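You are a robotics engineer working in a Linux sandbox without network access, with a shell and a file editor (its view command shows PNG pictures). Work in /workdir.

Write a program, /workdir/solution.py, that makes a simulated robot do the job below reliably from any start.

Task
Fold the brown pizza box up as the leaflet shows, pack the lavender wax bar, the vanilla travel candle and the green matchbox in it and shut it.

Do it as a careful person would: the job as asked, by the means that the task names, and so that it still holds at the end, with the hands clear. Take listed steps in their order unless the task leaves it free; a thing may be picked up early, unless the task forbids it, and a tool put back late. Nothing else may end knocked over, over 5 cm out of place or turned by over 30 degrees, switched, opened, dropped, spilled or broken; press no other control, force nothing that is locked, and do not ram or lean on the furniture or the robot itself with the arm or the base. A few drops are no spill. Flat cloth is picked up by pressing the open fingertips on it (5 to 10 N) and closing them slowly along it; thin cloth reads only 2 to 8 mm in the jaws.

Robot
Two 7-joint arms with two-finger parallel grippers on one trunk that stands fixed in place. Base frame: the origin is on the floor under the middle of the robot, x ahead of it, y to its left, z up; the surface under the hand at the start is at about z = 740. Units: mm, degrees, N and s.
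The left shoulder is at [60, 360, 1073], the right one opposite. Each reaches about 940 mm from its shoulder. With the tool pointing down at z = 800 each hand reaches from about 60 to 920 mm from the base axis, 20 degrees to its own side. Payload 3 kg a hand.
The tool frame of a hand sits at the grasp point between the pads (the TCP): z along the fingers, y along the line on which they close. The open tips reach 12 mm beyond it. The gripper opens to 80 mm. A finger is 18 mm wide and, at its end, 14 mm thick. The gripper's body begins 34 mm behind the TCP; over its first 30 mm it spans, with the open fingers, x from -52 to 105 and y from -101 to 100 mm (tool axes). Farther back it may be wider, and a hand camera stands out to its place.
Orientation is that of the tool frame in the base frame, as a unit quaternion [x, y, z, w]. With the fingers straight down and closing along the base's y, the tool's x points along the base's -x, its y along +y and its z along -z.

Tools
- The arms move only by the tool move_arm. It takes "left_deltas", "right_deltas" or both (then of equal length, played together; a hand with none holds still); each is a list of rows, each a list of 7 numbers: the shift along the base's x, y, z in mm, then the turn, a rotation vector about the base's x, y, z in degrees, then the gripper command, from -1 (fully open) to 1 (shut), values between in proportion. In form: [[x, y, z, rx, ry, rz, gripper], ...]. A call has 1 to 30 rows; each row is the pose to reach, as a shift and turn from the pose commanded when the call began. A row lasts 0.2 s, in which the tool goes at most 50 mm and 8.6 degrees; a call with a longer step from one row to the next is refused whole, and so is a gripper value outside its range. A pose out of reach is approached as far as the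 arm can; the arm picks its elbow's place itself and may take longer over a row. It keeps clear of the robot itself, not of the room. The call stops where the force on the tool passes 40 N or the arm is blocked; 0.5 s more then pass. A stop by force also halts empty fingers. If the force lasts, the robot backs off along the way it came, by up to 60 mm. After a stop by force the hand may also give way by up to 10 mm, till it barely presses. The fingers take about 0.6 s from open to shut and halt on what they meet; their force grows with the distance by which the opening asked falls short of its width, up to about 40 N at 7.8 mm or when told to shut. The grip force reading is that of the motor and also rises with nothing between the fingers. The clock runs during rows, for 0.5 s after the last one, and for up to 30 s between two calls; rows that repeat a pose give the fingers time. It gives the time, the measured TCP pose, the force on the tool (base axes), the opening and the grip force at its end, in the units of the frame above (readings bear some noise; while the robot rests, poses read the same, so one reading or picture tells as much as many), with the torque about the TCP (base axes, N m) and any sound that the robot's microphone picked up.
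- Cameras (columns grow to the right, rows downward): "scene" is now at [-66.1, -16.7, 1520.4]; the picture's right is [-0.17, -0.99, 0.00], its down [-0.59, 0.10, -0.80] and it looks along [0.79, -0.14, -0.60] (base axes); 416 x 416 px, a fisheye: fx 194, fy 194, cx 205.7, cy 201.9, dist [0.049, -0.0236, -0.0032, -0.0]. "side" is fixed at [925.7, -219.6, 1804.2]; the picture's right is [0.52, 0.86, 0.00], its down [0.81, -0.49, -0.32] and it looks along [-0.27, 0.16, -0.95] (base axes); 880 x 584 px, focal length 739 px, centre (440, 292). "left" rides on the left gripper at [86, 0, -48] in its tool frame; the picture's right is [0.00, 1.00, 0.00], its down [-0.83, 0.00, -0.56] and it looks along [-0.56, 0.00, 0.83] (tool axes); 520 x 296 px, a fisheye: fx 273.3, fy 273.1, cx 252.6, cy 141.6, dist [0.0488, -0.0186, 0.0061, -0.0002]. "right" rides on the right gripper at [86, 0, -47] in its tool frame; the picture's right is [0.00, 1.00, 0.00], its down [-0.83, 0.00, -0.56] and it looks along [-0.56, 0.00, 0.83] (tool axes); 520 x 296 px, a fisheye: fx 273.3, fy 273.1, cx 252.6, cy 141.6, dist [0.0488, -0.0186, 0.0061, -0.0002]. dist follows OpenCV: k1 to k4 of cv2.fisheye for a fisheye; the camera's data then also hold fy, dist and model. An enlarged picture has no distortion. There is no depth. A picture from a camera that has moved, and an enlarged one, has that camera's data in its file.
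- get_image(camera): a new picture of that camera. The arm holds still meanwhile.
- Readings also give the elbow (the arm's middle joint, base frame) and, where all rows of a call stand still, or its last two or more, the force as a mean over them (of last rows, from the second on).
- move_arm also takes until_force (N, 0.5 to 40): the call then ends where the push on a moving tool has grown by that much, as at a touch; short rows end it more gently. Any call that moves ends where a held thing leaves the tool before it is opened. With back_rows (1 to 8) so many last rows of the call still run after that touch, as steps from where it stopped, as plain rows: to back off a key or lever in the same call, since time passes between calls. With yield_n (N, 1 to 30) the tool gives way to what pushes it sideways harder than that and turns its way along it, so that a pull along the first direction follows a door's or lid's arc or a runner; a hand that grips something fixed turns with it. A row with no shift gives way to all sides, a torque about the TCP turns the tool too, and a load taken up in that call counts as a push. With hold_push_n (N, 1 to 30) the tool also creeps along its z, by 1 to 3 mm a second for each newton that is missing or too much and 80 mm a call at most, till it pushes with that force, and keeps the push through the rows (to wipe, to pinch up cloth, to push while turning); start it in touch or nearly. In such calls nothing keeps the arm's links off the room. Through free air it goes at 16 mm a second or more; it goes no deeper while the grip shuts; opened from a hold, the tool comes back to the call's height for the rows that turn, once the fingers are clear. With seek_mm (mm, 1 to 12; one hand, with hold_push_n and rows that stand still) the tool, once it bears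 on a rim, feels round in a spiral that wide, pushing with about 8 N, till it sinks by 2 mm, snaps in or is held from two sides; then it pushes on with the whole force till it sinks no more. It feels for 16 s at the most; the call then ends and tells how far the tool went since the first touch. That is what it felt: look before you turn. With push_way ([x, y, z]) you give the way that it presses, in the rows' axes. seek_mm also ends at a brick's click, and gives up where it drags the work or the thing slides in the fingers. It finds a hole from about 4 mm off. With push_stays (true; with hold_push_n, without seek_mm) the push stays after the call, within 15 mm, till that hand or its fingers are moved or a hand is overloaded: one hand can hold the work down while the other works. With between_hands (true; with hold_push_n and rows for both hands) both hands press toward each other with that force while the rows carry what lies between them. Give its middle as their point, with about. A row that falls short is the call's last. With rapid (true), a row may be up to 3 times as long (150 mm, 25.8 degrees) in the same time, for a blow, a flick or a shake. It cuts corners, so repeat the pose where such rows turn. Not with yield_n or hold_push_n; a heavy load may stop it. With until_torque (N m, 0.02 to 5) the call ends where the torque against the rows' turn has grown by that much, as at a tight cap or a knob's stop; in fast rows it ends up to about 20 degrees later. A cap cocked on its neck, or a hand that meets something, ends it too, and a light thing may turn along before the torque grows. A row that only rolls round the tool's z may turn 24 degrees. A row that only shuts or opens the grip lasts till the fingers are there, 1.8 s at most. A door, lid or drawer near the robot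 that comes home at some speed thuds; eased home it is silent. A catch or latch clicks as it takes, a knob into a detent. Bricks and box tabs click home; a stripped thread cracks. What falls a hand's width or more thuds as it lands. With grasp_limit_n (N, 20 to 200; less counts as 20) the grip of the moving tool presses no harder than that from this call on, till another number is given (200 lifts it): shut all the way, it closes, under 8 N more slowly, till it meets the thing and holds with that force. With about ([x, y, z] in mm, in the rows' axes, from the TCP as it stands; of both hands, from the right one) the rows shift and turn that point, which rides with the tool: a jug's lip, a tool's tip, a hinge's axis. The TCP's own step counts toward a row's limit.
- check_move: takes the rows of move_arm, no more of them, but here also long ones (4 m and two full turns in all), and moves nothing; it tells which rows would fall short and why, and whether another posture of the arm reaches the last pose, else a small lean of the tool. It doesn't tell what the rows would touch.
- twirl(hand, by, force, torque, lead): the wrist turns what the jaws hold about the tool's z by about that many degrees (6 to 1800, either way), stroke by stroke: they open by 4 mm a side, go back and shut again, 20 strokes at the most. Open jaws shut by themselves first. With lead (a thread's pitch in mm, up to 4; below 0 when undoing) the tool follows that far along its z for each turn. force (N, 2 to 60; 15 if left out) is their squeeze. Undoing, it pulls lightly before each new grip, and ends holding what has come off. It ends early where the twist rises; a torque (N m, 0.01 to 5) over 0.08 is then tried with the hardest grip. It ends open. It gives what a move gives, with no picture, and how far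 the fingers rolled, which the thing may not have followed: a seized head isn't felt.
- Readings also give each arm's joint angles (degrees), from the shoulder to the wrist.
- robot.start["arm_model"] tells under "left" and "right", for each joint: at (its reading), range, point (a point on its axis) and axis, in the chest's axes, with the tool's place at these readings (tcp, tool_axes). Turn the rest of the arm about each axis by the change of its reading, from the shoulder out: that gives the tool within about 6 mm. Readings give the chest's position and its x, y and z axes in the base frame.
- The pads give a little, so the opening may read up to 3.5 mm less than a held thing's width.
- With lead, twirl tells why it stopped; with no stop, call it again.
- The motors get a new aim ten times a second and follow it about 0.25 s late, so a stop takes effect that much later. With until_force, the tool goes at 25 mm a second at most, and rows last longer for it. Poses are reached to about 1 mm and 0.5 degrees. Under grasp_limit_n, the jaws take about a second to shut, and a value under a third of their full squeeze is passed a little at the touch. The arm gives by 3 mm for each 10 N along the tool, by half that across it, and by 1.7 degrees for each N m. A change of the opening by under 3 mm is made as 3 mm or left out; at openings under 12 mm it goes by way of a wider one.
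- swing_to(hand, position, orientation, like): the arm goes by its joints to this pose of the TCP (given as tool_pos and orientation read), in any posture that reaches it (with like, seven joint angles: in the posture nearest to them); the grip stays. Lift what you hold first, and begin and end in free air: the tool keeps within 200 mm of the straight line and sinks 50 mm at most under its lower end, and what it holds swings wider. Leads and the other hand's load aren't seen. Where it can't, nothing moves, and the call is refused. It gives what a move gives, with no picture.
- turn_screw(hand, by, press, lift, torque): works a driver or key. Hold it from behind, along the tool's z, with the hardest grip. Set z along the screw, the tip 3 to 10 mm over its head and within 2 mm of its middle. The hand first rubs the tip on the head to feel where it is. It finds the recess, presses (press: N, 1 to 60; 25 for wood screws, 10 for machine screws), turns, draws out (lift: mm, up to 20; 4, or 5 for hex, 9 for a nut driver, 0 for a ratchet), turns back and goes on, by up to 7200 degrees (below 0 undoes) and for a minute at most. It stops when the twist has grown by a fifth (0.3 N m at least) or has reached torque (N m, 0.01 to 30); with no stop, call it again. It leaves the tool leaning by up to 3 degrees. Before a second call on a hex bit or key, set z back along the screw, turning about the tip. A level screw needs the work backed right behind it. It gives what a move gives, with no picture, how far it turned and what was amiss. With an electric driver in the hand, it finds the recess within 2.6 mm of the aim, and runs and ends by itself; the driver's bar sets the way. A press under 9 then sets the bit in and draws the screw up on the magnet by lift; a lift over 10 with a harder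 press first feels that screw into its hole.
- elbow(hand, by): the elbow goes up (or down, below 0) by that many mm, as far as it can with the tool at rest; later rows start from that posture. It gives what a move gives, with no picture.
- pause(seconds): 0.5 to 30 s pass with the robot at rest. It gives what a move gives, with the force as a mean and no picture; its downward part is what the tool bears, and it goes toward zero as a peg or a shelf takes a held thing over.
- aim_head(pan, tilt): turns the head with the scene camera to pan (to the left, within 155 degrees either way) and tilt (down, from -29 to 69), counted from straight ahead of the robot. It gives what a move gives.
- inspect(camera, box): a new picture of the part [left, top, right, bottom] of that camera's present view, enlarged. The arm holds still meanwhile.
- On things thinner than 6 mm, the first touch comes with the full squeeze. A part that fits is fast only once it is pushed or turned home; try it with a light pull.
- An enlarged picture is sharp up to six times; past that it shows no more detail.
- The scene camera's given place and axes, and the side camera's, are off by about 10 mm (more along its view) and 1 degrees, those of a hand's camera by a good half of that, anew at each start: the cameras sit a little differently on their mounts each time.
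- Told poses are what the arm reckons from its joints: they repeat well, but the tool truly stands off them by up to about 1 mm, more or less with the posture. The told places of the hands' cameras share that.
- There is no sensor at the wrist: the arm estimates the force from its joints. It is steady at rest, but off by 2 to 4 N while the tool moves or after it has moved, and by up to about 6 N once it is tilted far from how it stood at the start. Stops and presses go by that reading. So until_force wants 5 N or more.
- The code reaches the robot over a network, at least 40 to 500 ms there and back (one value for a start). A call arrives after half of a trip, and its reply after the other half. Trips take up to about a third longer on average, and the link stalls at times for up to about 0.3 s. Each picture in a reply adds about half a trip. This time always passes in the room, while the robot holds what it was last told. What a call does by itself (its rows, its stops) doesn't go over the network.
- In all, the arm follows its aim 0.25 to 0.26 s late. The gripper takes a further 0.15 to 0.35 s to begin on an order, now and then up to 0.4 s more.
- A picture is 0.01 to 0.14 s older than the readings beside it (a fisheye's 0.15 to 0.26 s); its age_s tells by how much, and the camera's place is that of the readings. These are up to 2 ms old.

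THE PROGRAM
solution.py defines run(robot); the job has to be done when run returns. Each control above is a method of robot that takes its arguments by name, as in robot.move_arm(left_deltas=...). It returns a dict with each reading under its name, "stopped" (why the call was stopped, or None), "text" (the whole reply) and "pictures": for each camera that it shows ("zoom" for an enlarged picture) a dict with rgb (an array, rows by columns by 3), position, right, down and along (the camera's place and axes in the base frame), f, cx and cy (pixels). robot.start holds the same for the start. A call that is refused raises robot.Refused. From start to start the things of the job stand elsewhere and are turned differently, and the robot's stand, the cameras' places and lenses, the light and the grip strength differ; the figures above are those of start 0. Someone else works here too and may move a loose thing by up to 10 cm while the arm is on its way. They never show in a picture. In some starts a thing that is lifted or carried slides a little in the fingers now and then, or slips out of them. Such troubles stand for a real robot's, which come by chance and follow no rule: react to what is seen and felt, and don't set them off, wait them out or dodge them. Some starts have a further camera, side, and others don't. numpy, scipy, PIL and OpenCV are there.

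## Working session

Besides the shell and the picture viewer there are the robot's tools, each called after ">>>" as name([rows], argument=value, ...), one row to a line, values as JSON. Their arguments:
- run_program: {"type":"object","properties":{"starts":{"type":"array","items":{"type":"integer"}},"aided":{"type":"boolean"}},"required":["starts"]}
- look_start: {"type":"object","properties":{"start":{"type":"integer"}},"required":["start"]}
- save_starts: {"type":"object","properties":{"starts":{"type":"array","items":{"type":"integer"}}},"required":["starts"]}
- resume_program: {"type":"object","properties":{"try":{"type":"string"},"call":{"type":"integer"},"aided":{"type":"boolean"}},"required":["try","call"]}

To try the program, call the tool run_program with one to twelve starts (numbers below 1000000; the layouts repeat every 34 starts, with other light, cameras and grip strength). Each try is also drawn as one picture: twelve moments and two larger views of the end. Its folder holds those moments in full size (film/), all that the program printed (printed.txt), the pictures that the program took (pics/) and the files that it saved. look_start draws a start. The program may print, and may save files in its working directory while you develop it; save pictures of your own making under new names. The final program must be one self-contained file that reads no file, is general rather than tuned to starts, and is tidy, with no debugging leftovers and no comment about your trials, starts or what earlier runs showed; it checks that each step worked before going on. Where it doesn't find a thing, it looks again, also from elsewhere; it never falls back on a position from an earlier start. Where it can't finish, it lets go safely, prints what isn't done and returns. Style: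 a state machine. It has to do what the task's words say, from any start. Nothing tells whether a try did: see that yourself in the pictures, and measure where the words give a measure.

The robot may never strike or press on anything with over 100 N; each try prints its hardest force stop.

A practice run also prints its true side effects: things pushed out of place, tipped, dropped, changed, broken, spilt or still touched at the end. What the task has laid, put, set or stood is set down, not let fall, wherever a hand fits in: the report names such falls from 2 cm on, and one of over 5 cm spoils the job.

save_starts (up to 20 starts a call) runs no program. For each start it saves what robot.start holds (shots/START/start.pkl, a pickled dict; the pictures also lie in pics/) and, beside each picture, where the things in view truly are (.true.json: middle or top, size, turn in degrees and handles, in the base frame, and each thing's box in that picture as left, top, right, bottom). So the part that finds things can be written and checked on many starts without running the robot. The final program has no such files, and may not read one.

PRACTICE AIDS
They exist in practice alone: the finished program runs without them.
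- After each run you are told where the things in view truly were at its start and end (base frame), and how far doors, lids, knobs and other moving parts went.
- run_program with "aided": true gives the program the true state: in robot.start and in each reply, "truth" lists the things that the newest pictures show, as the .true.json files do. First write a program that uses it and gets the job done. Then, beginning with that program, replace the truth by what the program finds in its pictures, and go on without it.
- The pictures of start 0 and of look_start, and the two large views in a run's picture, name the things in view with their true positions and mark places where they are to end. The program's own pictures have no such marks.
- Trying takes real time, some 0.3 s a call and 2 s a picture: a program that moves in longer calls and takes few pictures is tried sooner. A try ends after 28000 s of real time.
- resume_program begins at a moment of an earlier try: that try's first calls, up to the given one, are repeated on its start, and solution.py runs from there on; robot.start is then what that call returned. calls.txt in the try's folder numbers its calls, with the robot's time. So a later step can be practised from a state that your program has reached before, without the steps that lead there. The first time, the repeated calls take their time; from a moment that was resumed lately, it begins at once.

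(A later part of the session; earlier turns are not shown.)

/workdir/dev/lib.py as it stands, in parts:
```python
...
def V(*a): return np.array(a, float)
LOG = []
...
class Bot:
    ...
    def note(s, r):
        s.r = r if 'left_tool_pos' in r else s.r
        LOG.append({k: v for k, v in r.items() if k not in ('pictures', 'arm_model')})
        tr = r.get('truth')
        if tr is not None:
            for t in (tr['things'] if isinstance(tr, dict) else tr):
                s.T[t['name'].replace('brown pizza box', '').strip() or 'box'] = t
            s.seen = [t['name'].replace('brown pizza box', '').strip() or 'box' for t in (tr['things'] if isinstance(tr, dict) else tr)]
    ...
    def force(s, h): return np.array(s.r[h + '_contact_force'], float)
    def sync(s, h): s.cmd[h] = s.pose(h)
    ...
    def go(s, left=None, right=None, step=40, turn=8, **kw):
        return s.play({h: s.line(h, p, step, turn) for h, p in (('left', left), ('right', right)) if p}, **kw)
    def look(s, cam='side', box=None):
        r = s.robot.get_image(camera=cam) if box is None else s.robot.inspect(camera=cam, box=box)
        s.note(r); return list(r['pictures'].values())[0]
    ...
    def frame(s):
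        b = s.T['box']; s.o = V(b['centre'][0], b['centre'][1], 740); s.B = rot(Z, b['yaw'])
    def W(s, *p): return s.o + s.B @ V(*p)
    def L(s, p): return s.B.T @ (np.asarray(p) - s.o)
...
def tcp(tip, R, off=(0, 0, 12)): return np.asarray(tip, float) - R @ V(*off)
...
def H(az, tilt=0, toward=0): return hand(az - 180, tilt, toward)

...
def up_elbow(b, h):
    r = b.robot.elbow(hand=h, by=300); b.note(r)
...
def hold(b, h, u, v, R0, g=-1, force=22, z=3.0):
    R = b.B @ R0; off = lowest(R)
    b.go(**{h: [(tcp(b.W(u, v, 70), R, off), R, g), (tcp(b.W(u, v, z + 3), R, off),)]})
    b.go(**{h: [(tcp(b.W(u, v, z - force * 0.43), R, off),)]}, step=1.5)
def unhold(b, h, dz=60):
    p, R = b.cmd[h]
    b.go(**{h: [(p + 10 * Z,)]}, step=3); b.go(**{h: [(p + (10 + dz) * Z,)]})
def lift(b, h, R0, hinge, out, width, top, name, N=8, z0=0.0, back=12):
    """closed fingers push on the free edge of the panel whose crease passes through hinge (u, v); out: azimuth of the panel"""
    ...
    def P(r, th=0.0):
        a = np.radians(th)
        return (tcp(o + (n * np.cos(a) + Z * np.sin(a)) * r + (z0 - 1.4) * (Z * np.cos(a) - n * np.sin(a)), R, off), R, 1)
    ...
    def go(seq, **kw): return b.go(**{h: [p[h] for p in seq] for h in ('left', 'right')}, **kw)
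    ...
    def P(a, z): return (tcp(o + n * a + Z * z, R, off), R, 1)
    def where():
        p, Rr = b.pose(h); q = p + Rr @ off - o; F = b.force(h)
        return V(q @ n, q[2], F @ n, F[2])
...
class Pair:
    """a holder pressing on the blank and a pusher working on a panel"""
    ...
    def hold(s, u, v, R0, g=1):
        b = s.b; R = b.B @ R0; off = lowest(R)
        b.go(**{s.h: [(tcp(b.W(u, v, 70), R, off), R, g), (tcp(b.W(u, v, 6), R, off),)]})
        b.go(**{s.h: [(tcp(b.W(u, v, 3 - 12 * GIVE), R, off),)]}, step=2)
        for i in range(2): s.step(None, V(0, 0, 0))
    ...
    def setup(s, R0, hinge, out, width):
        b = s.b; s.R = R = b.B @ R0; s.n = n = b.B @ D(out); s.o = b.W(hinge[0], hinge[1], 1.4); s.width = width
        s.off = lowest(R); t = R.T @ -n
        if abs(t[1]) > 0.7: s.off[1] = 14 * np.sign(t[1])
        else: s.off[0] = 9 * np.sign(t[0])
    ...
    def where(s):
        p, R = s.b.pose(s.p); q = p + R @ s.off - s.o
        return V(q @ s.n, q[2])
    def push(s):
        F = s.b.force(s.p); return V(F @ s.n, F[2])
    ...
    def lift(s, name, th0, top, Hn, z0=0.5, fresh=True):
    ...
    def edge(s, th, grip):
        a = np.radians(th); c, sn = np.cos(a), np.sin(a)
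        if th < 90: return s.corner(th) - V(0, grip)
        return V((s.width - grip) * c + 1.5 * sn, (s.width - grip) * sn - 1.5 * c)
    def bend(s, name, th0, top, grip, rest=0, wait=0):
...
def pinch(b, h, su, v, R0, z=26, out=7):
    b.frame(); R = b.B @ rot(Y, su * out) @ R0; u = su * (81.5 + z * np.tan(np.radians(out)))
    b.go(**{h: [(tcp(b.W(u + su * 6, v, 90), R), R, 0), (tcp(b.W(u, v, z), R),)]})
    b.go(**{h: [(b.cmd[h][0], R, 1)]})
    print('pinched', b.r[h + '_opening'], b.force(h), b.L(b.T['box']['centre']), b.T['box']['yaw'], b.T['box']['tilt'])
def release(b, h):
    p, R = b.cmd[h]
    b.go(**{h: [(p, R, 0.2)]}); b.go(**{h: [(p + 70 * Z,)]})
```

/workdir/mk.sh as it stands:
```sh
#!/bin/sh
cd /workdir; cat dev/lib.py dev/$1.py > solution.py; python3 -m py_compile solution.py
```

>>> resume_program(try="044_start28", call=261, aided=true)

```text
start 28: the program ran to its end; ended at 490 s after 25 calls; force stops 0; side effects: order box lid is still touched; picture: runs/045_start28/film.png
truly, at the start (base frame, mm): brown pizza box middle [598.0, 5.0, 741.0], turned 0.0 degrees; lavender wax bar middle [671.0, -320.0, 749.0], turned -143.0 degrees; brown pizza box inside top [598.0, 7.0, 743.0], turned 0.0 degrees; vanilla travel candle middle [507.0, -354.0, 751.0], turned -128.0 degrees; green matchbox middle [715.0, -224.0, 748.0], turned -108.0 degrees; brown pizza box left side middle [493.0, 4.0, 741.0], turned to 0.0 degrees (shut 90.0, open 0.0); brown pizza box left back ear middle [492.0, 114.0, 741.0], turned to 0.0 degrees (shut 90.0, open 0.0); brown pizza box back wall middle [598.0, 116.0, 741.0], turned to -0.0 degrees (shut 90.0, open 0.0); brown pizza box left front ear middle [493.0, -108.0, 741.0],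 turned to -0.0 degrees (shut 90.0, open 0.0); brown pizza box left lid wing middle [501.0, 224.0, 741.0], turned to 0.0 degrees (shut 90.0, open 0.0); brown pizza box front wall middle [599.0, -106.0, 741.0], turned to -0.0 degrees (shut 90.0, open 0.0); brown pizza box lid middle [597.0, 221.0, 741.0], turned to 0.0 degrees (shut 90.0, open 0.0); brown pizza box wall top middle [599.0, -133.0, 741.0], turned to -0.0 degrees (shut 90.0, open 0.0); brown pizza box right side middle [704.0, 6.0, 741.0], turned to 0.0 degrees (shut 90.0, open 0.0); brown pizza box right back ear middle [703.0, 116.0, 741.0], turned to 0.0 degrees (shut 90.0, open 0.0); brown pizza box inner wall middle [599.0, -160.0, 741.0], turned to 0.0 degrees (shut 90.0, open 0.0)
truly, at the end (base frame, mm): brown pizza box middle [552.0, 33.0, 742.0], turned 1.0 degrees; lavender wax bar middle [671.0, -320.0, 749.0], turned -143.0 degrees; brown pizza box inside top [552.0, 35.0, 743.0], turned 1.0 degrees; vanilla travel candle middle [507.0, -354.0, 751.0], turned -128.0 degrees; green matchbox middle [715.0, -224.0, 748.0], turned -108.0 degrees; brown pizza box lid flap middle [544.0, 350.0, 742.0], turned to 0.9 degrees (shut 90.0, open 0.0); brown pizza box lid middle [547.0, 249.0, 741.0], turned to 0.1 degrees (shut 90.0, open 0.0); brown pizza box back wall middle [549.0, 144.0, 741.0], turned to -0.1 degrees (shut 90.0, open 0.0); brown pizza box right lid wing middle [622.0, 254.0, 760.0], turned to 96.2 degrees (shut 90.0, open 0.0); brown pizza box left lid wing middle [472.0, 251.0, 760.0], turned to 95.6 degrees (shut 90.0, open 0.0); brown pizza box right back ear middle [605.0, 119.0, 766.0], turned to 86.7 degrees (shut 90.0, open 0.0); brown pizza box left back ear middle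 [495.0, 116.0, 766.0], turned to 87.0 degrees (shut 90.0, open 0.0); brown pizza box right side middle [634.0, 35.0, 766.0], turned to 89.0 degrees (shut 90.0, open 0.0); brown pizza box left side middle [470.0, 31.0, 766.0], turned to 89.5 degrees (shut 90.0, open 0.0); brown pizza box inner wall middle [554.0, -47.0, 766.0], turned to 93.0 degrees (shut 90.0, open 0.0); brown pizza box wall top middle [554.0, -50.0, 790.0], turned to 86.2 degrees (shut 90.0, open 0.0)
truly, parts that move: brown pizza box left side turns from 90 (shut) to 0 (open) degrees: 0 at the start, 0 to 89.8 on the way, 89.5 at the end; brown pizza box left back ear turns from 90 (shut) to 0 (open) degrees: 0 at the start, 0 to 87.1 on the way, 87 at the end; brown pizza box back wall turns from 90 (shut) to 0 (open) degrees: -0 at the start, -0.2 to 0.1 on the way, -0.1 at the end; brown pizza box left front ear turns from 90 (shut) to 0 (open) degrees: -0 at the start, -0 to 89.6 on the way, 89.6 at the end; brown pizza box left lid wing turns from 90 (shut) to 0 (open) degrees: 0 at the start, 0 to 161.5 on the way, 95.6 at the end; brown pizza box front wall turns from 90 (shut) to 0 (open) degrees: -0 at the start, -0 to 89.4 on the way, 89.4 at the end; brown pizza box lid turns from 90 (shut) to 0 (open) degrees: 0 at the start, 0 to 0.2 on the way, 0.1 at the end; brown pizza box wall top turns from 90 (shut) to 0 (open) degrees: -0 at the start, -0 to 86.3 on the way, 86.2 at the end
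touch [46.8 -0.9] [ 0.3 10.6]
lid flap: at [39.5 -0.8] f [-1.3 14.2  2.3] hold [ -0.3 -11.5  23.1] | 11: 1 [33.2  6.3] [-0.3  1.8] | 21: 1 [28.8 14. ] [-0.3 -0.3] | 32: 1 [24.2 21.3] [0.4 0. ] | rest 0.8 [1.1 4. ] 1.0
lid flap: at [43.6  0.8] f [ 2.  10.2  2.1] hold [ 0.  -3.2 21.8] | 15: 1 [37.9 11.2] [1.2 1.1] | 29: 1 [32.4 19.6] [-0.6  2.4] | 44: 1 [25.7 28.2] [-0.9  1.1] | 58: 1 [15.  35.1] [0.5 0.9] | rest 0.9 [1.1 4. ] 1.0
aborted
```

```bash
cd /workdir; cat > dev/e22.py <<'E'
def main(robot):
    b = Bot(robot); b.frame(); b.g['left'] = b.g['right'] = 1
    RH = H(270, 12, 270); RP = H(180, 15, 180); k = Pair(b)
    unhold(b, 'right', 10); b.sync('right'); k.hold(0, 166, RH)
    name = 'lid flap'; b.frame(); k.setup(RP, (0, 297.6), 90, 40.4)
    b.go(left=[(b.W(0, 380, 100), b.B @ RP)])
    b.go(left=[k.P(V(47, 4))]); b.go(left=[k.P(V(47, -3))], step=1); print('touch', k.where(), k.push())
    zc = k.where()[1] + 1.4
    th = k.lift(name, 0, 32, 12, zc + 0.1, fresh=False)
    th = k.lift(name, th, 58, 9, zc + 1.5, fresh=False)
    if th < 15: raise Abort
    b.go(left=[(b.W(0, 380, 60),)])
    k.setup(H(90, 8, 90), (0, 297.6), 90, 40.4); b.go(left=[k.P(V(60, 50)), k.P(V(50, 12))])
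    k.bend(name, th, 168, 9, wait=8)
    b.go(left=[(b.cmd['left'][0] + 50 * Z,), (b.W(0, 380, 130),)]); up_elbow(b, 'left')
    unhold(b, 'right', 100); b.go(right=[(b.W(0, -200, 140),)])
    print(len(LOG)); b.look('side'); b.look('side', [250, 150, 650, 450])
E
./mk.sh e22
```

```text
(no output)
```

>>> resume_program(try="044_start28", call=261, aided=true)

```text
start 28: the program ran to its end; ended at 529 s after 48 calls; force stops 0; side effects: none; picture: runs/046_start28/film.png
truly, at the start (base frame, mm): brown pizza box middle [598.0, 5.0, 741.0], turned 0.0 degrees; lavender wax bar middle [671.0, -320.0, 749.0], turned -143.0 degrees; brown pizza box inside top [598.0, 7.0, 743.0], turned 0.0 degrees; vanilla travel candle middle [507.0, -354.0, 751.0], turned -128.0 degrees; green matchbox middle [715.0, -224.0, 748.0], turned -108.0 degrees; brown pizza box left side middle [493.0, 4.0, 741.0], turned to 0.0 degrees (shut 90.0, open 0.0); brown pizza box left back ear middle [492.0, 114.0, 741.0], turned to 0.0 degrees (shut 90.0, open 0.0); brown pizza box back wall middle [598.0, 116.0, 741.0], turned to -0.0 degrees (shut 90.0, open 0.0); brown pizza box left front ear middle [493.0, -108.0, 741.0], turned to -0.0 degrees (shut 90.0, open 0.0); brown pizza box left lid wing middle [501.0, 224.0, 741.0], turned to 0.0 degrees (shut 90.0, open 0.0); brown pizza box front wall middle [599.0, -106.0, 741.0], turned to -0.0 degrees (shut 90.0, open 0.0); brown pizza box lid middle [597.0, 221.0, 741.0], turned to 0.0 degrees (shut 90.0, open 0.0); brown pizza box wall top middle [599.0, -133.0, 741.0], turned to -0.0 degrees (shut 90.0, open 0.0); brown pizza box right side middle [704.0, 6.0, 741.0], turned to 0.0 degrees (shut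 90.0, open 0.0); brown pizza box right back ear middle [703.0, 116.0, 741.0], turned to 0.0 degrees (shut 90.0, open 0.0); brown pizza box inner wall middle [599.0, -160.0, 741.0], turned to 0.0 degrees (shut 90.0, open 0.0)
truly, at the end (base frame, mm): brown pizza box middle [549.0, 28.0, 742.0], turned 1.0 degrees; lavender wax bar middle [671.0, -320.0, 749.0], turned -143.0 degrees; brown pizza box inside top [549.0, 29.0, 743.0], turned 1.0 degrees; vanilla travel candle middle [507.0, -354.0, 751.0], turned -128.0 degrees; green matchbox middle [715.0, -224.0, 748.0], turned -108.0 degrees; brown pizza box lid flap middle [542.0, 321.0, 761.0], turned to 102.2 degrees (shut 90.0, open 0.0); brown pizza box wall top middle [551.0, -56.0, 790.0], turned to 86.1 degrees (shut 90.0, open 0.0); brown pizza box front wall middle [551.0, -59.0, 766.0], turned to 89.4 degrees (shut 90.0, open 0.0); brown pizza box inner wall middle [551.0, -52.0, 766.0], turned to 93.0 degrees (shut 90.0, open 0.0); brown pizza box right front ear middle [604.0, -54.0, 766.0], turned to 89.6 degrees (shut 90.0, open 0.0); brown pizza box right lid wing middle [619.0, 249.0, 760.0], turned to 96.2 degrees (shut 90.0, open 0.0); brown pizza box lid middle [544.0, 244.0, 741.0], turned to 0.0 degrees (shut 90.0, open 0.0); brown pizza box left lid wing middle [468.0, 245.0, 760.0], turned to 95.6 degrees (shut 90.0, open 0.0); brown pizza box left side middle [467.0, 26.0, 766.0], turned to 89.4 degrees (shut 90.0, open 0.0); brown pizza box right side middle [631.0, 30.0, 766.0], turned to 89.0 degrees (shut 90.0, open 0.0); brown pizza box back wall middle [546.0, 138.0, 742.0], turned to -0.0 degrees (shut 90.0, open 0.0)
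truly, parts that move: brown pizza box left side turns from 90 (shut) to 0 (open) degrees: 0 at the start, 0 to 89.6 on the way, 89.4 at the end; brown pizza box left back ear turns from 90 (shut) to 0 (open) degrees: 0 at the start, 0 to 87 on the way, 86.9 at the end; brown pizza box back wall turns from 90 (shut) to 0 (open) degrees: -0 at the start, -0.1 to -0 on the way, -0 at the end; brown pizza box left front ear turns from 90 (shut) to 0 (open) degrees: -0 at the start, -0 to -0 on the way, -0 at the end; brown pizza box left lid wing turns from 90 (shut) to 0 (open) degrees: 0 at the start, 0 to 95.6 on the way, 95.6 at the end; brown pizza box front wall turns from 90 (shut) to 0 (open) degrees: -0 at the start, -0 to 89.4 on the way, 89.4 at the end; brown pizza box lid turns from 90 (shut) to 0 (open) degrees: 0 at the start, 0 to 0.1 on the way, 0 at the end; brown pizza box wall top turns from 90 (shut) to 0 (open) degrees: -0 at the start, -0 to 86.2 on the way, 86.1 at the end
touch [46.6 -0.9] [2.1 7.2]
lid flap: at [38.7 -0.9] f [-1.4 11.1  2.8] hold [ 1.7 -9.7 20.4] | 11: 10 [37.6  6.3] [10.7  0.6] | 21: 22 [35.5 13.6] [11.2  1.4] | 32: 34 [31.7 21.2] [10.8  1.6] | rest 12.8 [0. 0.] 1.0
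lid flap: at [37.3  0.8] f [-2.2  8.4  4.1] hold [ 1.4 -6.8 21.2] | 28: 30 [33.3 11.1] [9.2 1.9] | 43: 46 [26.7 20.3] [9.1 4.2] | 58: 62 [18.8 26.8] [6.2 2.4] | rest 28.9 [0. 0.] 1.0
lid flap | 49:47 [2.4 1.6] | 69:70 [3.2 2.1] | 89:89 [3.9 0. ] | 108:111 [2.3 2.4] | 128:130 [0.9 5.8] | 148:151 [0.1 4. ] | 168:171 [-1.8  4.2] later 171.3 [-2.   3.7] | rest 102.2 [0. 0.] 1.0
47
```

View /workdir/runs/046_start28/film.png

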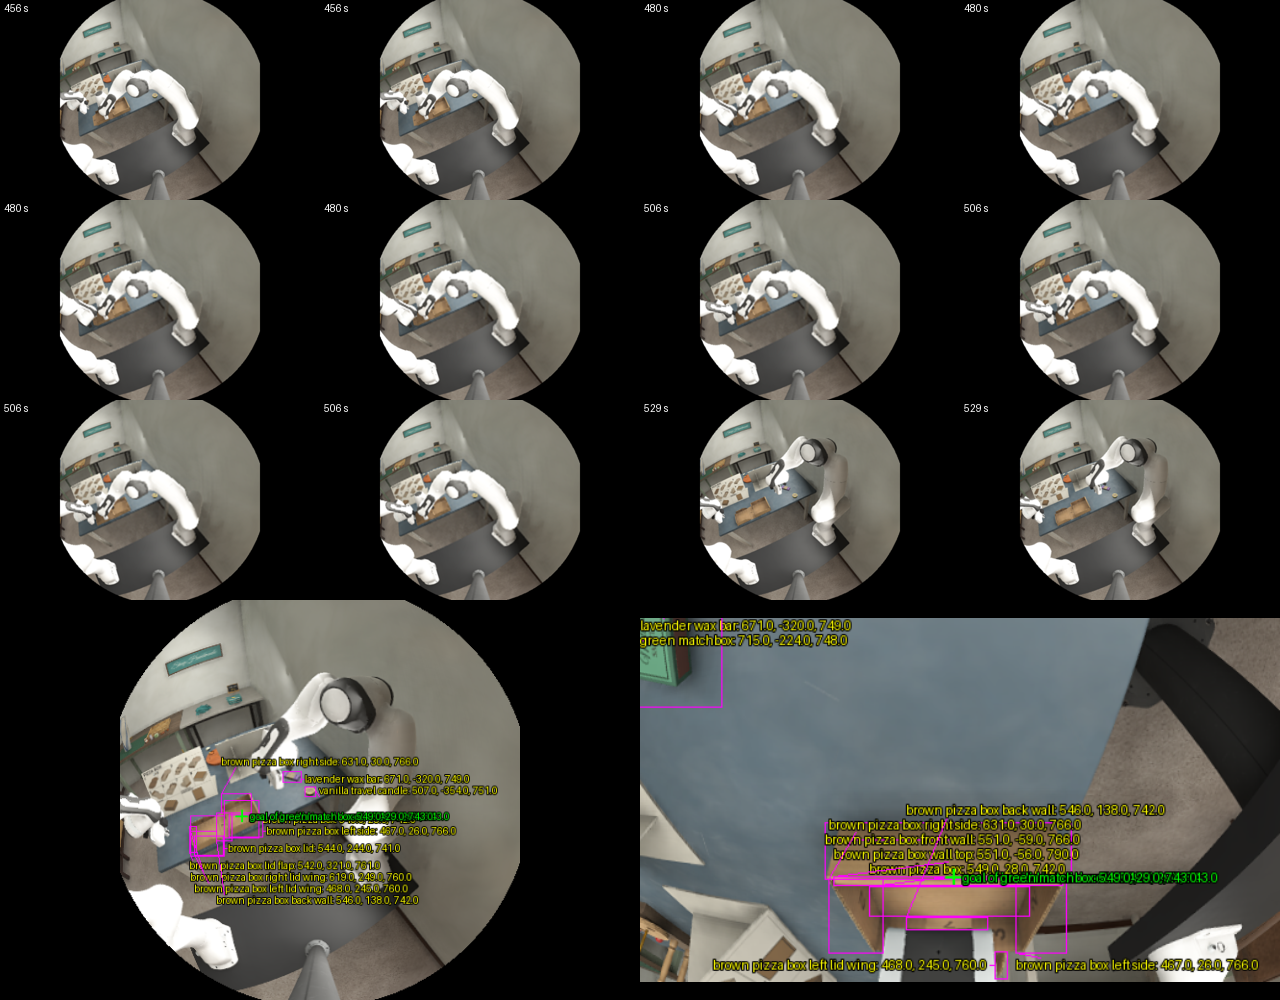

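```bash
cd /workdir; tail -4 runs/046_start28/calls.txt; ls runs/046_start28/pics
```

```text
306 525.9 s move_arm
307 528.5 s move_arm
308 528.5 s get_image
309 528.7 s inspect
361_side.json
361_side.png
362_zoom.json
362_zoom.png
```

```bash
cd /workdir; cat > dev/e23.py <<'E'
def main(robot):
    b = Bot(robot); b.frame(); b.g['left'] = b.g['right'] = 1
    names = ('back wall', 'lid', 'lid flap', 'left lid wing', 'right lid wing', 'left back ear', 'left side')
    def tell(tag):
        t = b.T['box']
        print(tag, k.where(), k.push(), '|', ' '.join(f"{b.T[n]['now']:.0f}{'' if n in b.seen else '?'}" for n in names), '|', b.L(t['centre']), t['yaw'], t['tilt'], b.r.get('heard') or '')
    pinch(b, 'right', -1, -40, H(270, 22, 270), out=0); b.frame()
    k = Pair(b, 'right', 'left', None); k.setup(H(90, 8, 90), (0, 86.5), 90, 212.6)
    th = k.lift('back wall', 0, 34, 6, 3); tell('lifted')
    th = b.T['back wall']['now'] + 0.77 * b.T['lid']['now']
    b.go(left=[k.P(k.edge(th, 15) + V(6, 0))]); last = th
    for a in (30, 50, 70, 85, 95, 105):
        b.go(left=[k.P(k.edge(x, 15)) for x in np.linspace(last, a, 5)[1:]]); last = a; tell(f'up {a}')
    b.note(robot.pause(seconds=8)); tell('held')
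    b.go(left=[k.P(k.edge(x, 15)) for x in np.linspace(last, 40, 12)[1:]]); tell('back')
    print(len(LOG)); b.look('side')
E
./mk.sh e23
```

```text
(no output)
```

>>> resume_program(try="046_start28", call=307, aided=true)

```text
start 28: the program ran to its end; ended at 546 s after 11 calls; force stops 1, the hardest at 40 N; side effects: order box left side is still touched; picture: runs/047_start28/film.png
truly, at the start (base frame, mm): brown pizza box middle [598.0, 5.0, 741.0], turned 0.0 degrees; lavender wax bar middle [671.0, -320.0, 749.0], turned -143.0 degrees; brown pizza box inside top [598.0, 7.0, 743.0], turned 0.0 degrees; vanilla travel candle middle [507.0, -354.0, 751.0], turned -128.0 degrees; green matchbox middle [715.0, -224.0, 748.0], turned -108.0 degrees; brown pizza box left side middle [493.0, 4.0, 741.0], turned to 0.0 degrees (shut 90.0, open 0.0); brown pizza box left back ear middle [492.0, 114.0, 741.0], turned to 0.0 degrees (shut 90.0, open 0.0); brown pizza box back wall middle [598.0, 116.0, 741.0], turned to -0.0 degrees (shut 90.0, open 0.0); brown pizza box left front ear middle [493.0, -108.0, 741.0], turned to -0.0 degrees (shut 90.0, open 0.0); brown pizza box left lid wing middle [501.0, 224.0, 741.0], turned to 0.0 degrees (shut 90.0, open 0.0); brown pizza box front wall middle [599.0, -106.0, 741.0], turned to -0.0 degrees (shut 90.0, open 0.0); brown pizza box lid middle [597.0, 221.0, 741.0], turned to 0.0 degrees (shut 90.0, open 0.0); brown pizza box wall top middle [599.0, -133.0, 741.0], turned to -0.0 degrees (shut 90.0, open 0.0); brown pizza box right side middle [704.0, 6.0, 741.0], turned to 0.0 degrees (shut 90.0, open 0.0); brown pizza box right back ear middle [703.0, 116.0, 741.0], turned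 to 0.0 degrees (shut 90.0, open 0.0); brown pizza box inner wall middle [599.0, -160.0, 741.0], turned to 0.0 degrees (shut 90.0, open 0.0)
truly, at the end (base frame, mm): brown pizza box middle [550.0, 27.0, 742.0], turned 1.0 degrees; lavender wax bar middle [671.0, -320.0, 749.0], turned -143.0 degrees; brown pizza box inside top [550.0, 29.0, 743.0], turned 1.0 degrees; vanilla travel candle middle [507.0, -354.0, 751.0], turned -128.0 degrees; green matchbox middle [715.0, -224.0, 748.0], turned -108.0 degrees; brown pizza box lid flap middle [544.0, 320.0, 771.0], turned to 102.2 degrees (shut 90.0, open 0.0); brown pizza box left side middle [468.0, 26.0, 766.0], turned to 89.7 degrees (shut 90.0, open 0.0); brown pizza box inner wall middle [551.0, -53.0, 766.0], turned to 93.0 degrees (shut 90.0, open 0.0); brown pizza box wall top middle [551.0, -56.0, 790.0], turned to 86.1 degrees (shut 90.0, open 0.0); brown pizza box front wall middle [551.0, -60.0, 766.0], turned to 89.4 degrees (shut 90.0, open 0.0); brown pizza box lid middle [545.0, 243.0, 748.0], turned to -1.3 degrees (shut 90.0, open 0.0); brown pizza box right lid wing middle [620.0, 247.0, 767.0], turned to 96.2 degrees (shut 90.0, open 0.0); brown pizza box left lid wing middle [470.0, 244.0, 767.0], turned to 95.5 degrees (shut 90.0, open 0.0); brown pizza box left back ear middle [493.0, 111.0, 766.0], turned to 86.9 degrees (shut 90.0, open 0.0); brown pizza box right side middle [632.0, 29.0, 766.0], turned to 89.0 degrees (shut 90.0, open 0.0); brown pizza box back wall middle [547.0, 138.0, 743.0], turned to 3.7 degrees (shut 90.0, open 0.0)
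truly, parts that move: brown pizza box left side turns from 90 (shut) to 0 (open) degrees: 0 at the start, 0 to 89.7 on the way, 89.7 at the end; brown pizza box left back ear turns from 90 (shut) to 0 (open) degrees: 0 at the start, 0 to 87 on the way, 86.9 at the end; brown pizza box back wall turns from 90 (shut) to 0 (open) degrees: -0 at the start, -0.1 to 24.5 on the way, 3.7 at the end; brown pizza box left front ear turns from 90 (shut) to 0 (open) degrees: -0 at the start, -0 to -0 on the way, -0 at the end; brown pizza box left lid wing turns from 90 (shut) to 0 (open) degrees: 0 at the start, 0 to 95.6 on the way, 95.5 at the end; brown pizza box front wall turns from 90 (shut) to 0 (open) degrees: -0 at the start, -0 to 89.4 on the way, 89.4 at the end; brown pizza box lid turns from 90 (shut) to 0 (open) degrees: 0 at the start, -1.3 to 14.3 on the way, -1.3 at the end; brown pizza box wall top turns from 90 (shut) to 0 (open) degrees: -0 at the start, -0 to 86.2 on the way, 86.1 at the end
pinched 2.8 [ 1.1  0.2 -0.7] [ 1. -1.  2.] 1.0 0
back wall: at [210.4   2.2] f [1.9 5.5 1.9] hold [ 0.7 -4.  -0.4] | 11: 6 [204.9  43.4] [4.1 0.5] | 23: 14 [191.6  83.4] [1.7 0.3] | 34: 24 [170.6 121. ] [2.2 0.3] | rest 3.7 [-1.  0.] 1.0
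lifted [220.7   9.7] [0.2 1.4] | 4 -1 102 96 96 87 90 | [-1.  0.  2.] 1.0 0 
STOP stopped in row 1 (left hand): the force on the tool passed its limit at 40 
aborted
```

```bash
cd /workdir; python3 - <<'E'
s=open('dev/e23.py').read()
s=s.replace("k.lift('back wall', 0, 34, 6, 3)","k.lift('back wall', 0, 52, 5, 2)")
s=s.replace("    th = b.T['back wall']['now'] + 0.77 * b.T['lid']['now']\n","    th = b.T['back wall']['now'] + 0.77 * b.T['lid']['now']\n    if th < 7: raise Abort\n")
s=s.replace("(30, 50, 70, 85, 95, 105)","(30, 50, 70, 85, 95, 105, 115)").replace("k.edge(x, 15)","E(x)").replace("k.edge(th, 15)","E(th)")
s=s.replace("    th = k.lift(","    def E(x):\n        k.width = np.interp(x, (0, 40, 90, 120), (212.6, 210, 204, 198)); return k.edge(x, 18)\n    th = k.lift(")
open('dev/e23.py','w').write(s)
E
./mk.sh e23
```

```text
(no output)
```

>>> resume_program(try="046_start28", call=307, aided=true)

```text
start 28: the program ran to its end; ended at 568 s after 22 calls; force stops 0; side effects: order box left side is still touched; picture: runs/048_start28/film.png
truly, at the start (base frame, mm): brown pizza box middle [598.0, 5.0, 741.0], turned 0.0 degrees; lavender wax bar middle [671.0, -320.0, 749.0], turned -143.0 degrees; brown pizza box inside top [598.0, 7.0, 743.0], turned 0.0 degrees; vanilla travel candle middle [507.0, -354.0, 751.0], turned -128.0 degrees; green matchbox middle [715.0, -224.0, 748.0], turned -108.0 degrees; brown pizza box left side middle [493.0, 4.0, 741.0], turned to 0.0 degrees (shut 90.0, open 0.0); brown pizza box left back ear middle [492.0, 114.0, 741.0], turned to 0.0 degrees (shut 90.0, open 0.0); brown pizza box back wall middle [598.0, 116.0, 741.0], turned to -0.0 degrees (shut 90.0, open 0.0); brown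 pizza box left front ear middle [493.0, -108.0, 741.0], turned to -0.0 degrees (shut 90.0, open 0.0); brown pizza box left lid wing middle [501.0, 224.0, 741.0], turned to 0.0 degrees (shut 90.0, open 0.0); brown pizza box front wall middle [599.0, -106.0, 741.0], turned to -0.0 degrees (shut 90.0, open 0.0); brown pizza box lid middle [597.0, 221.0, 741.0], turned to 0.0 degrees (shut 90.0, open 0.0); brown pizza box wall top middle [599.0, -133.0, 741.0], turned to -0.0 degrees (shut 90.0, open 0.0); brown pizza box right side middle [704.0, 6.0, 741.0], turned to 0.0 degrees (shut 90.0, open 0.0); brown pizza box right back ear middle [703.0, 116.0, 741.0], turned to 0.0 degrees (shut 90.0, open 0.0); brown pizza box inner wall middle [599.0, -160.0, 741.0], turned to 0.0 degrees (shut 90.0, open 0.0)
truly, at the end (base frame, mm): brown pizza box middle [550.0, 27.0, 742.0], turned 1.0 degrees; lavender wax bar middle [671.0, -320.0, 749.0], turned -143.0 degrees; brown pizza box inside top [550.0, 29.0, 743.0], turned 1.0 degrees; vanilla travel candle middle [507.0, -354.0, 751.0], turned -128.0 degrees; green matchbox middle [715.0, -224.0, 748.0], turned -108.0 degrees; brown pizza box left side middle [468.0, 26.0, 766.0], turned to 89.7 degrees (shut 90.0, open 0.0); brown pizza box inner wall middle [551.0, -52.0, 766.0], turned to 93.0 degrees (shut 90.0, open 0.0); brown pizza box wall top middle [551.0, -56.0, 790.0], turned to 86.1 degrees (shut 90.0, open 0.0); brown pizza box lid flap middle [546.0, 210.0, 921.0], turned to 102.2 degrees (shut 90.0, open 0.0); brown pizza box front wall middle [551.0, -60.0, 766.0], turned to 89.4 degrees (shut 90.0, open 0.0); brown pizza box lid middle [546.0, 190.0, 844.0], turned to 21.7 degrees (shut 90.0, open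 0.0); brown pizza box left back ear middle [493.0, 111.0, 766.0], turned to 87.4 degrees (shut 90.0, open 0.0); brown pizza box right lid wing middle [622.0, 177.0, 855.0], turned to 96.1 degrees (shut 90.0, open 0.0); brown pizza box left lid wing middle [472.0, 174.0, 856.0], turned to 95.5 degrees (shut 90.0, open 0.0); brown pizza box right side middle [632.0, 29.0, 766.0], turned to 89.0 degrees (shut 90.0, open 0.0); brown pizza box back wall middle [547.0, 132.0, 757.0], turned to 39.6 degrees (shut 90.0, open 0.0)
truly, parts that move: brown pizza box left side turns from 90 (shut) to 0 (open) degrees: 0 at the start, 0 to 89.7 on the way, 89.7 at the end; brown pizza box left back ear turns from 90 (shut) to 0 (open) degrees: 0 at the start, 0 to 89.1 on the way, 87.4 at the end; brown pizza box back wall turns from 90 (shut) to 0 (open) degrees: -0 at the start, -0 to 82.6 on the way, 39.6 at the end; brown pizza box left front ear turns from 90 (shut) to 0 (open) degrees: -0 at the start, -0 to -0 on the way, -0 at the end; brown pizza box left lid wing turns from 90 (shut) to 0 (open) degrees: 0 at the start, 0 to 95.6 on the way, 95.5 at the end; brown pizza box front wall turns from 90 (shut) to 0 (open) degrees: -0 at the start, -0 to 89.4 on the way, 89.4 at the end; brown pizza box lid turns from 90 (shut) to 0 (open) degrees: 0 at the start, 0 to 44.9 on the way, 21.7 at the end; brown pizza box wall top turns from 90 (shut) to 0 (open) degrees: -0 at the start, -0 to 86.1 on the way, 86.1 at the end
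pinched 2.8 [ 1.1  0.2 -0.7] [ 1. -1.  2.] 1.0 0
back wall: at [211.3   1.5] f [0.8 4.9 4.8] hold [ 1.  -2.2 -0.4] | 13: 8 [205.8  48.4] [ 0.6 -0.8] | 26: 16 [187.8  93.9] [ 1.1 -0.8] | 39: 28 [161.5 134.4] [1.4 0.1] | 52: 42 [126.3 169.4] [0.7 0.5] | rest 2.4 [0. 0.] 1.0
lifted [220.1   9. ] [-0.7  1.8] | 2 8 102 96 96 87 90 | [0. 0. 2.] 1.0 0 
up 30 [183.9  86.6] [0.4 1.5] | 12 20 102 96 96 87 90 | [0. 0. 2.] 1.0 0 
up 50 [135.2 141.5] [1.4 2.6] | 24 32 102 96 96 87 90 | [0. 0. 2.] 1.0 0 
up 70 [ 71.5 176.2] [1.6 0.2] | 36 42 102 96 96 87 90 | [0. 0. 2.] 1.0 0 
up 85 [ 18.7 186.5] [1.4 1.8] | 50 45 102 96 96 87 90 | [0. 0. 2.] 1.0 0 
up 95 [-14.9 184.7] [ 1.8 -0.3] | 61 45 102 96 96 88 90 | [0. 0. 2.] 1.0 0 
up 105 [-46.5 177.6] [1.1 1.5] | 71 45 102 96 96 88 90 | [0. 0. 2.] 1.0 0 
up 115 [-75.2 165.7] [2.7 1. ] | 81 44 102 96 96 89 90 | [-1.  0.  2.] 1.0 0 
held [-75.7 165.5] [2.3 1.7] | 83 43 102 96 96 89 90 | [0. 0. 2.] 1.0 0 
back [161.2 116.2] [1.7 1.5] | 40 22 102 96 96 87 90 | [-1.  0.  2.] 1.0 0 
22
```

```bash
cd /workdir; tail -3 runs/048_start28/calls.txt; cat > dev/e24.py <<'E'
def main(robot):
    b = Bot(robot); b.frame(); b.g['left'] = b.g['right'] = 1
    names = ('back wall', 'lid', 'lid flap', 'left lid wing', 'right lid wing', 'left back ear', 'left side')
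    def tell(tag):
        t = b.T['box']
        print(tag, k.where(), k.push(), b.B.T @ b.force('right'), '|', ' '.join(f"{b.T[n]['now']:.0f}{'' if n in b.seen else '?'}" for n in names), '|', b.L(t['centre']), t['yaw'], t['tilt'], b.r.get('heard') or '')
    k = Pair(b, 'right', 'left', None); k.setup(H(90, 20, 90), (0, 86.5), 90, 212.6)
    def e(a): return V(np.cos(np.radians(a)), np.sin(np.radians(a)))
    def E(be, ph, grip=22):
        t = be + ph
        if t < 70: return 48.2 * e(be) + 164.4 * e(t) + 1.5 * e(t - 90) - grip * e(70)
        return 48.2 * e(be) + (164.4 - grip) * e(t) + 1.5 * e(t - 90)
    last = V(36, 20); b.go(left=[k.P(E(*last) + V(10, 0))])
    def to(*a):
        nonlocal last
        b.go(left=[k.P(E(*x)) for x in np.linspace(last, a, 6)[1:]]); last = V(*a); tell(f'to {a}')
    to(60, 33); to(80, 42); to(88, 45)
    release(b, 'right'); tell('released')
    R = b.B @ H(270, 35, 270); b.go(right=[(tcp(b.W(0, -130, 90), R), R, 1), (tcp(b.W(0, -100, 28), R),)]); b.go(right=[(tcp(b.W(0, -96, 28), R),)], step=2); tell('backstop')
    print(len(LOG))
    for ph in (55, 65, 72, 78, 84, 88, 90, 91): to(90, ph)
    b.note(robot.pause(seconds=10)); tell('held'); print(len(LOG))
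    for ph in (88, 84, 75, 60): to(90, ph)
    b.look('side')
E
./mk.sh e24
```

```text
327 565.3 s pause
328 568.1 s move_arm
329 568.2 s get_image
```

>>> resume_program(try="048_start28", call=328, aided=true)

```text
start 28: the program ran to its end; ended at 586 s after 12 calls; force stops 1, the hardest at 43 N; side effects: order box lid is still touched; order box flap is still touched; picture: runs/049_start28/film.png
truly, at the start (base frame, mm): brown pizza box middle [598.0, 5.0, 741.0], turned 0.0 degrees; lavender wax bar middle [671.0, -320.0, 749.0], turned -143.0 degrees; brown pizza box inside top [598.0, 7.0, 743.0], turned 0.0 degrees; vanilla travel candle middle [507.0, -354.0, 751.0], turned -128.0 degrees; green matchbox middle [715.0, -224.0, 748.0], turned -108.0 degrees; brown pizza box left side middle [493.0, 4.0, 741.0], turned to 0.0 degrees (shut 90.0, open 0.0); brown pizza box left back ear middle [492.0, 114.0, 741.0], turned to 0.0 degrees (shut 90.0, open 0.0); brown pizza box back wall middle [598.0, 116.0, 741.0], turned to -0.0 degrees (shut 90.0, open 0.0); brown pizza box left front ear middle [493.0, -108.0, 741.0], turned to -0.0 degrees (shut 90.0, open 0.0); brown pizza box left lid wing middle [501.0, 224.0, 741.0], turned to 0.0 degrees (shut 90.0, open 0.0); brown pizza box front wall middle [599.0, -106.0, 741.0], turned to -0.0 degrees (shut 90.0, open 0.0); brown pizza box lid middle [597.0, 221.0, 741.0], turned to 0.0 degrees (shut 90.0, open 0.0); brown pizza box wall top middle [599.0, -133.0, 741.0], turned to -0.0 degrees (shut 90.0, open 0.0); brown pizza box right side middle [704.0, 6.0, 741.0], turned to 0.0 degrees (shut 90.0, open 0.0); brown pizza box right back ear middle [703.0, 116.0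, 741.0], turned to 0.0 degrees (shut 90.0, open 0.0); brown pizza box inner wall middle [599.0, -160.0, 741.0], turned to 0.0 degrees (shut 90.0, open 0.0)
truly, at the end (base frame, mm): brown pizza box middle [590.0, -59.0, 741.0], turned 7.0 degrees; lavender wax bar middle [671.0, -320.0, 749.0], turned -143.0 degrees; brown pizza box inside top [590.0, -57.0, 743.0], turned 7.0 degrees; vanilla travel candle middle [507.0, -354.0, 751.0], turned -128.0 degrees; green matchbox middle [715.0, -224.0, 748.0], turned -108.0 degrees; brown pizza box lid middle [586.0, -28.0, 848.0], turned to 46.1 degrees (shut 90.0, open 0.0); brown pizza box left side middle [509.0, -69.0, 766.0], turned to 90.3 degrees (shut 90.0, open 0.0); brown pizza box left lid wing middle [511.0, -54.0, 837.0], turned to 87.8 degrees (shut 90.0, open 0.0); brown pizza box left front ear middle [549.0, -148.0, 765.0], turned to 89.6 degrees (shut 90.0, open 0.0); brown pizza box inner wall middle [600.0, -138.0, 766.0], turned to 93.0 degrees (shut 90.0, open 0.0); brown pizza box wall top middle [601.0, -142.0, 790.0], turned to 86.1 degrees (shut 90.0, open 0.0); brown pizza box front wall middle [601.0, -145.0, 766.0], turned to 89.4 degrees (shut 90.0, open 0.0); brown pizza box left back ear middle [525.0, 17.0, 765.0], turned to 89.5 degrees (shut 90.0, open 0.0); brown pizza box back wall middle [579.0, 28.0, 766.0], turned to 88.4 degrees (shut 90.0, open 0.0); brown pizza box lid flap middle [595.0, -97.0, 890.0], turned to 96.6 degrees (shut 90.0, open 0.0); brown pizza box right lid wing middle [663.0, -34.0, 837.0], turned to 96.0 degrees (shut 90.0, open 0.0)
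truly, parts that move: brown pizza box left side turns from 90 (shut) to 0 (open) degrees: 0 at the start, 0 to 90.3 on the way, 90.3 at the end; brown pizza box left back ear turns from 90 (shut) to 0 (open) degrees: 0 at the start, 0 to 90 on the way, 89.5 at the end; brown pizza box back wall turns from 90 (shut) to 0 (open) degrees: -0 at the start, -0 to 90.5 on the way, 88.4 at the end; brown pizza box left front ear turns from 90 (shut) to 0 (open) degrees: -0 at the start, -0 to 89.6 on the way, 89.6 at the end; brown pizza box left lid wing turns from 90 (shut) to 0 (open) degrees: 0 at the start, 0 to 101 on the way, 87.8 at the end; brown pizza box front wall turns from 90 (shut) to 0 (open) degrees: -0 at the start, -0 to 89.4 on the way, 89.4 at the end; brown pizza box lid turns from 90 (shut) to 0 (open) degrees: 0 at the start, 0 to 54.9 on the way, 46.1 at the end; brown pizza box wall top turns from 90 (shut) to 0 (open) degrees: -0 at the start, -0 to 86.1 on the way, 86.1 at the end
to (60, 33) [ 18.4 184.6] [2.  0.2] [0.3 0.2 0.3] | 63 29 102 96 96 88 90 | [0. 0. 2.] 1.0 0 
to (80, 42) [-66.1 169.3] [0.5 1.7] [ 0.3 -0.   0.2] | 83 38 102 96 96 89 90 | [0. 0. 2.] 1.0 0 
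to (88, 45) [-90.7 158.5] [ 8.4 10.9] [-0.6 -4.3  1.4] | 90 38 102 96 96 90 90 | [ 2.9 -4.1  2. ] 0.0 0 
released [-90.2 160.4] [12.1 15.1] [ -2.5 -10.  -11.7] | 67 55 99 88 96 88 90 | [  0.3 -38.    1. ] -8.0 0 
backstop [-94.2 153.5] [-0.2  1. ] [0.6 0.6 1. ] | 69 36 96 88 96 88 90 | [ 34.6 -80.6   1. ] 9.0 0 
9
to (90, 55) [-115.4  131.7] [1.5 2.3] [0.4 0.6 1.1] | 77 41 96 88 96 89 90 | [ 34.6 -82.6   1. ] 9.0 0 
to (90, 65) [-128.5  110.7] [-0.2  1.9] [0.4 0.5 0.8] | 84 45 96 88 96 89 90 | [ 34.6 -82.6   1. ] 9.0 0 
to (90, 72) [-134.1  101.7] [ 3.7 17.8] [ 1.8 -2.7 -4.3] | 87 46 96 88 96 89 90 | [ 34.6 -82.6   1. ] 9.0 0 
STOP stopped in row 5 (left hand): the force on the tool passed its limit at 43 
aborted
```

```bash
cd /workdir; python3 - <<'E'
s=open('dev/e24.py').read()
a=s.index("    last = V(36, 20)"); 
s=s[:a]+'''    p, R = b.cmd['right']; b.go(right=[(p, R, 0.2)]); b.go(right=[(p - 60 * R[:, 2],)]); b.frame()
    R = b.B @ H(270, 35, 270)
    b.go(right=[(tcp(b.W(0, -110, 100), R), R, 1), (tcp(b.W(0, -86, 56), R),)]); b.go(right=[(tcp(b.W(0, -86, 44), R),)], step=1.5); tell('backstop')
    last = V(36, 20); b.go(left=[k.P(E(*last) + V(10, 0))])
    def to(*a):
        nonlocal last
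        b.go(left=[k.P(E(*x)) for x in np.linspace(last, a, 6)[1:]]); last = V(*a); tell(f'to {a}')
    to(60, 33); to(80, 42); to(88, 45); to(90, 60)
    print(len(LOG))
    for ph in (70, 78, 84, 88, 90, 91): to(90, ph)
    b.note(robot.pause(seconds=10)); tell('held'); print(len(LOG))
    for ph in (88, 84, 75, 60): to(90, ph)
    b.look('side')
'''
open('dev/e24.py','w').write(s)
E
./mk.sh e24
```

```text
(no output)
```

>>> resume_program(try="048_start28", call=328, aided=true)

```text
start 28: the program ran to its end; ended at 608 s after 21 calls; force stops 0; side effects: order box front is still touched; order box roll is still touched; order box lid is still touched; picture: runs/050_start28/film.png
truly, at the start (base frame, mm): brown pizza box middle [598.0, 5.0, 741.0], turned 0.0 degrees; lavender wax bar middle [671.0, -320.0, 749.0], turned -143.0 degrees; brown pizza box inside top [598.0, 7.0, 743.0], turned 0.0 degrees; vanilla travel candle middle [507.0, -354.0, 751.0], turned -128.0 degrees; green matchbox middle [715.0, -224.0, 748.0], turned -108.0 degrees; brown pizza box left side middle [493.0, 4.0, 741.0], turned to 0.0 degrees (shut 90.0, open 0.0); brown pizza box left back ear middle [492.0, 114.0, 741.0], turned to 0.0 degrees (shut 90.0, open 0.0); brown pizza box back wall middle [598.0, 116.0, 741.0], turned to -0.0 degrees (shut 90.0, open 0.0); brown pizza box left front ear middle [493.0, -108.0, 741.0], turned to -0.0 degrees (shut 90.0, open 0.0); brown pizza box left lid wing middle [501.0, 224.0, 741.0], turned to 0.0 degrees (shut 90.0, open 0.0); brown pizza box front wall middle [599.0, -106.0, 741.0], turned to -0.0 degrees (shut 90.0, open 0.0); brown pizza box lid middle [597.0, 221.0, 741.0], turned to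 0.0 degrees (shut 90.0, open 0.0); brown pizza box wall top middle [599.0, -133.0, 741.0], turned to -0.0 degrees (shut 90.0, open 0.0); brown pizza box right side middle [704.0, 6.0, 741.0], turned to 0.0 degrees (shut 90.0, open 0.0); brown pizza box right back ear middle [703.0, 116.0, 741.0], turned to 0.0 degrees (shut 90.0, open 0.0); brown pizza box inner wall middle [599.0, -160.0, 741.0], turned to 0.0 degrees (shut 90.0, open 0.0)
truly, at the end (base frame, mm): brown pizza box middle [551.0, 28.0, 742.0], turned 1.0 degrees; lavender wax bar middle [671.0, -320.0, 749.0], turned -143.0 degrees; vanilla travel candle middle [507.0, -354.0, 751.0], turned -128.0 degrees; green matchbox middle [715.0, -224.0, 748.0], turned -108.0 degrees; brown pizza box wall top middle [552.0, -56.0, 790.0], turned to 86.1 degrees (shut 90.0, open 0.0); brown pizza box front wall middle [552.0, -59.0, 766.0], turned to 89.4 degrees (shut 90.0, open 0.0); brown pizza box lid flap middle [552.0, -29.0, 850.0], turned to 101.9 degrees (shut 90.0, open 0.0); brown pizza box lid middle [550.0, 48.0, 829.0], turned to 67.3 degrees (shut 90.0, open 0.0); brown pizza box left lid wing middle [475.0, 35.0, 814.0], turned to 95.5 degrees (shut 90.0, open 0.0); brown pizza box right lid wing middle [625.0, 38.0, 814.0], turned to 96.1 degrees (shut 90.0, open 0.0); brown pizza box right side middle [632.0, 29.0, 766.0], turned to 89.5 degrees (shut 90.0, open 0.0); brown pizza box left side middle [469.0, 26.0, 766.0], turned to 89.6 degrees (shut 90.0, open 0.0); brown pizza box back wall middle [549.0, 117.0, 766.0], turned to 83.6 degrees (shut 90.0, open 0.0); carousel leaflet middle [921.0, -180.0, 873.0], turned 90.0 degrees
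truly, parts that move: brown pizza box left side turns from 90 (shut) to 0 (open) degrees: 0 at the start, 0 to 89.7 on the way, 89.6 at the end; brown pizza box left back ear turns from 90 (shut) to 0 (open) degrees: 0 at the start, 0 to 0 on the way, 0 at the end; brown pizza box back wall turns from 90 (shut) to 0 (open) degrees: -0 at the start, -0 to 90.5 on the way, 83.6 at the end; brown pizza box left front ear turns from 90 (shut) to 0 (open) degrees: -0 at the start, -0 to -0 on the way, -0 at the end; brown pizza box left lid wing turns from 90 (shut) to 0 (open) degrees: 0 at the start, 0 to 95.5 on the way, 95.5 at the end; brown pizza box front wall turns from 90 (shut) to 0 (open) degrees: -0 at the start, -0 to 89.4 on the way, 89.4 at the end; brown pizza box lid turns from 90 (shut) to 0 (open) degrees: 0 at the start, 0 to 92.2 on the way, 67.3 at the end; brown pizza box wall top turns from 90 (shut) to 0 (open) degrees: -0 at the start, -0 to 86.1 on the way, 86.1 at the end
backstop [161.5 116.3] [0.6 0. ] [-4.4  0.1 19. ] | 40 22 102 96 96 nan? 90 | [0. 0. 1.] 1.0 0 
to (60, 33) [ 18.2 184.9] [ 1.6 -0.8] [-4.2  0.2 19.7] | 63 29 102 96 96 nan? 90 | [0. 0. 2.] 1.0 0 
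to (80, 42) [-66.  169.7] [1.2 1.8] [-3.9 -0.6 20.5] | 84 37 102 96 96 nan? 90 | [0. 0. 2.] 1.0 0 
to (88, 45) [-94.  154.3] [-0.1 -0.5] [-3.6 -0.2 18.3] | 90 42 102 96 96 nan? 90 | [0. 0. 2.] 1.0 0 
to (90, 60) [-122.3  121.4] [0.9 0.6] [-3.3 -0.2 18.5] | 90 59 102 96 96 nan? 90 | [0. 0. 2.] 1.0 0 
10
to (90, 70) [-133.2   98.8] [-0.2  2.2] [-3.   0.5 18.3] | 90 70 102 96 96 nan? 90 | [0. 0. 2.] 1.0 0 
to (90, 78) [-138.6   80. ] [0.5 1.8] [-2.4  0.2 18.2] | 90 78 102 96 96 nan? 90 | [0. 0. 2.] 1.0 0 
to (90, 84) [-141.4   65.2] [-0.4  1.2] [-2.6  0.  18.5] | 90 85 102 96 96 nan? 90 | [0. 0. 2.] 1.0 0 
to (90, 88) [-142.5   55.4] [1.2 3.1] [-2.4  0.5 18. ] | 90 90 102 96 96 nan? 90 | [0. 0. 1.] 1.0 0 
to (90, 90) [-142.3   50.4] [2.  5.3] [-2.2  0.7 17.7] | 90 92 102 96 96 nan? 90 | [0. 0. 1.] 1.0 0 
to (90, 91) [-142.5   50.2] [2.1 8.8] [-1.5  0.6 17.6] | 90 92 102 96 96 nan? 90 | [0. 0. 1.] 1.0 0 
held [-142.5   50.1] [1.9 8.6] [-0.8  0.7 17. ] | 90 92 103 96 96 nan? 90 | [0. 0. 1.] 1.0 0 
17
to (90, 88) [-142.    55.5] [-0.5  0.6] [-1.1  0.8 17.4] | 90 91 102 96 96 nan? 90 | [0. 1. 1.] 1.0 0 
to (90, 84) [-140.9   65.3] [ 0.1 -0.3] [-0.6  0.7 16.5] | 87 89 102 96 96 nan? 90 | [0. 1. 2.] 1.0 0 
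to (90, 75) [-137.4   87. ] [0.5 1.1] [-1.   0.7 17. ] | 86 80 102 96 96 nan? 90 | [1. 1. 2.] 1.0 0 
to (90, 60) [-122.3  121.8] [-1.5 -0.2] [-1.3  0.3 17. ] | 84 67 102 96 96 nan? 90 | [1. 1. 2.] 1.0 0
```

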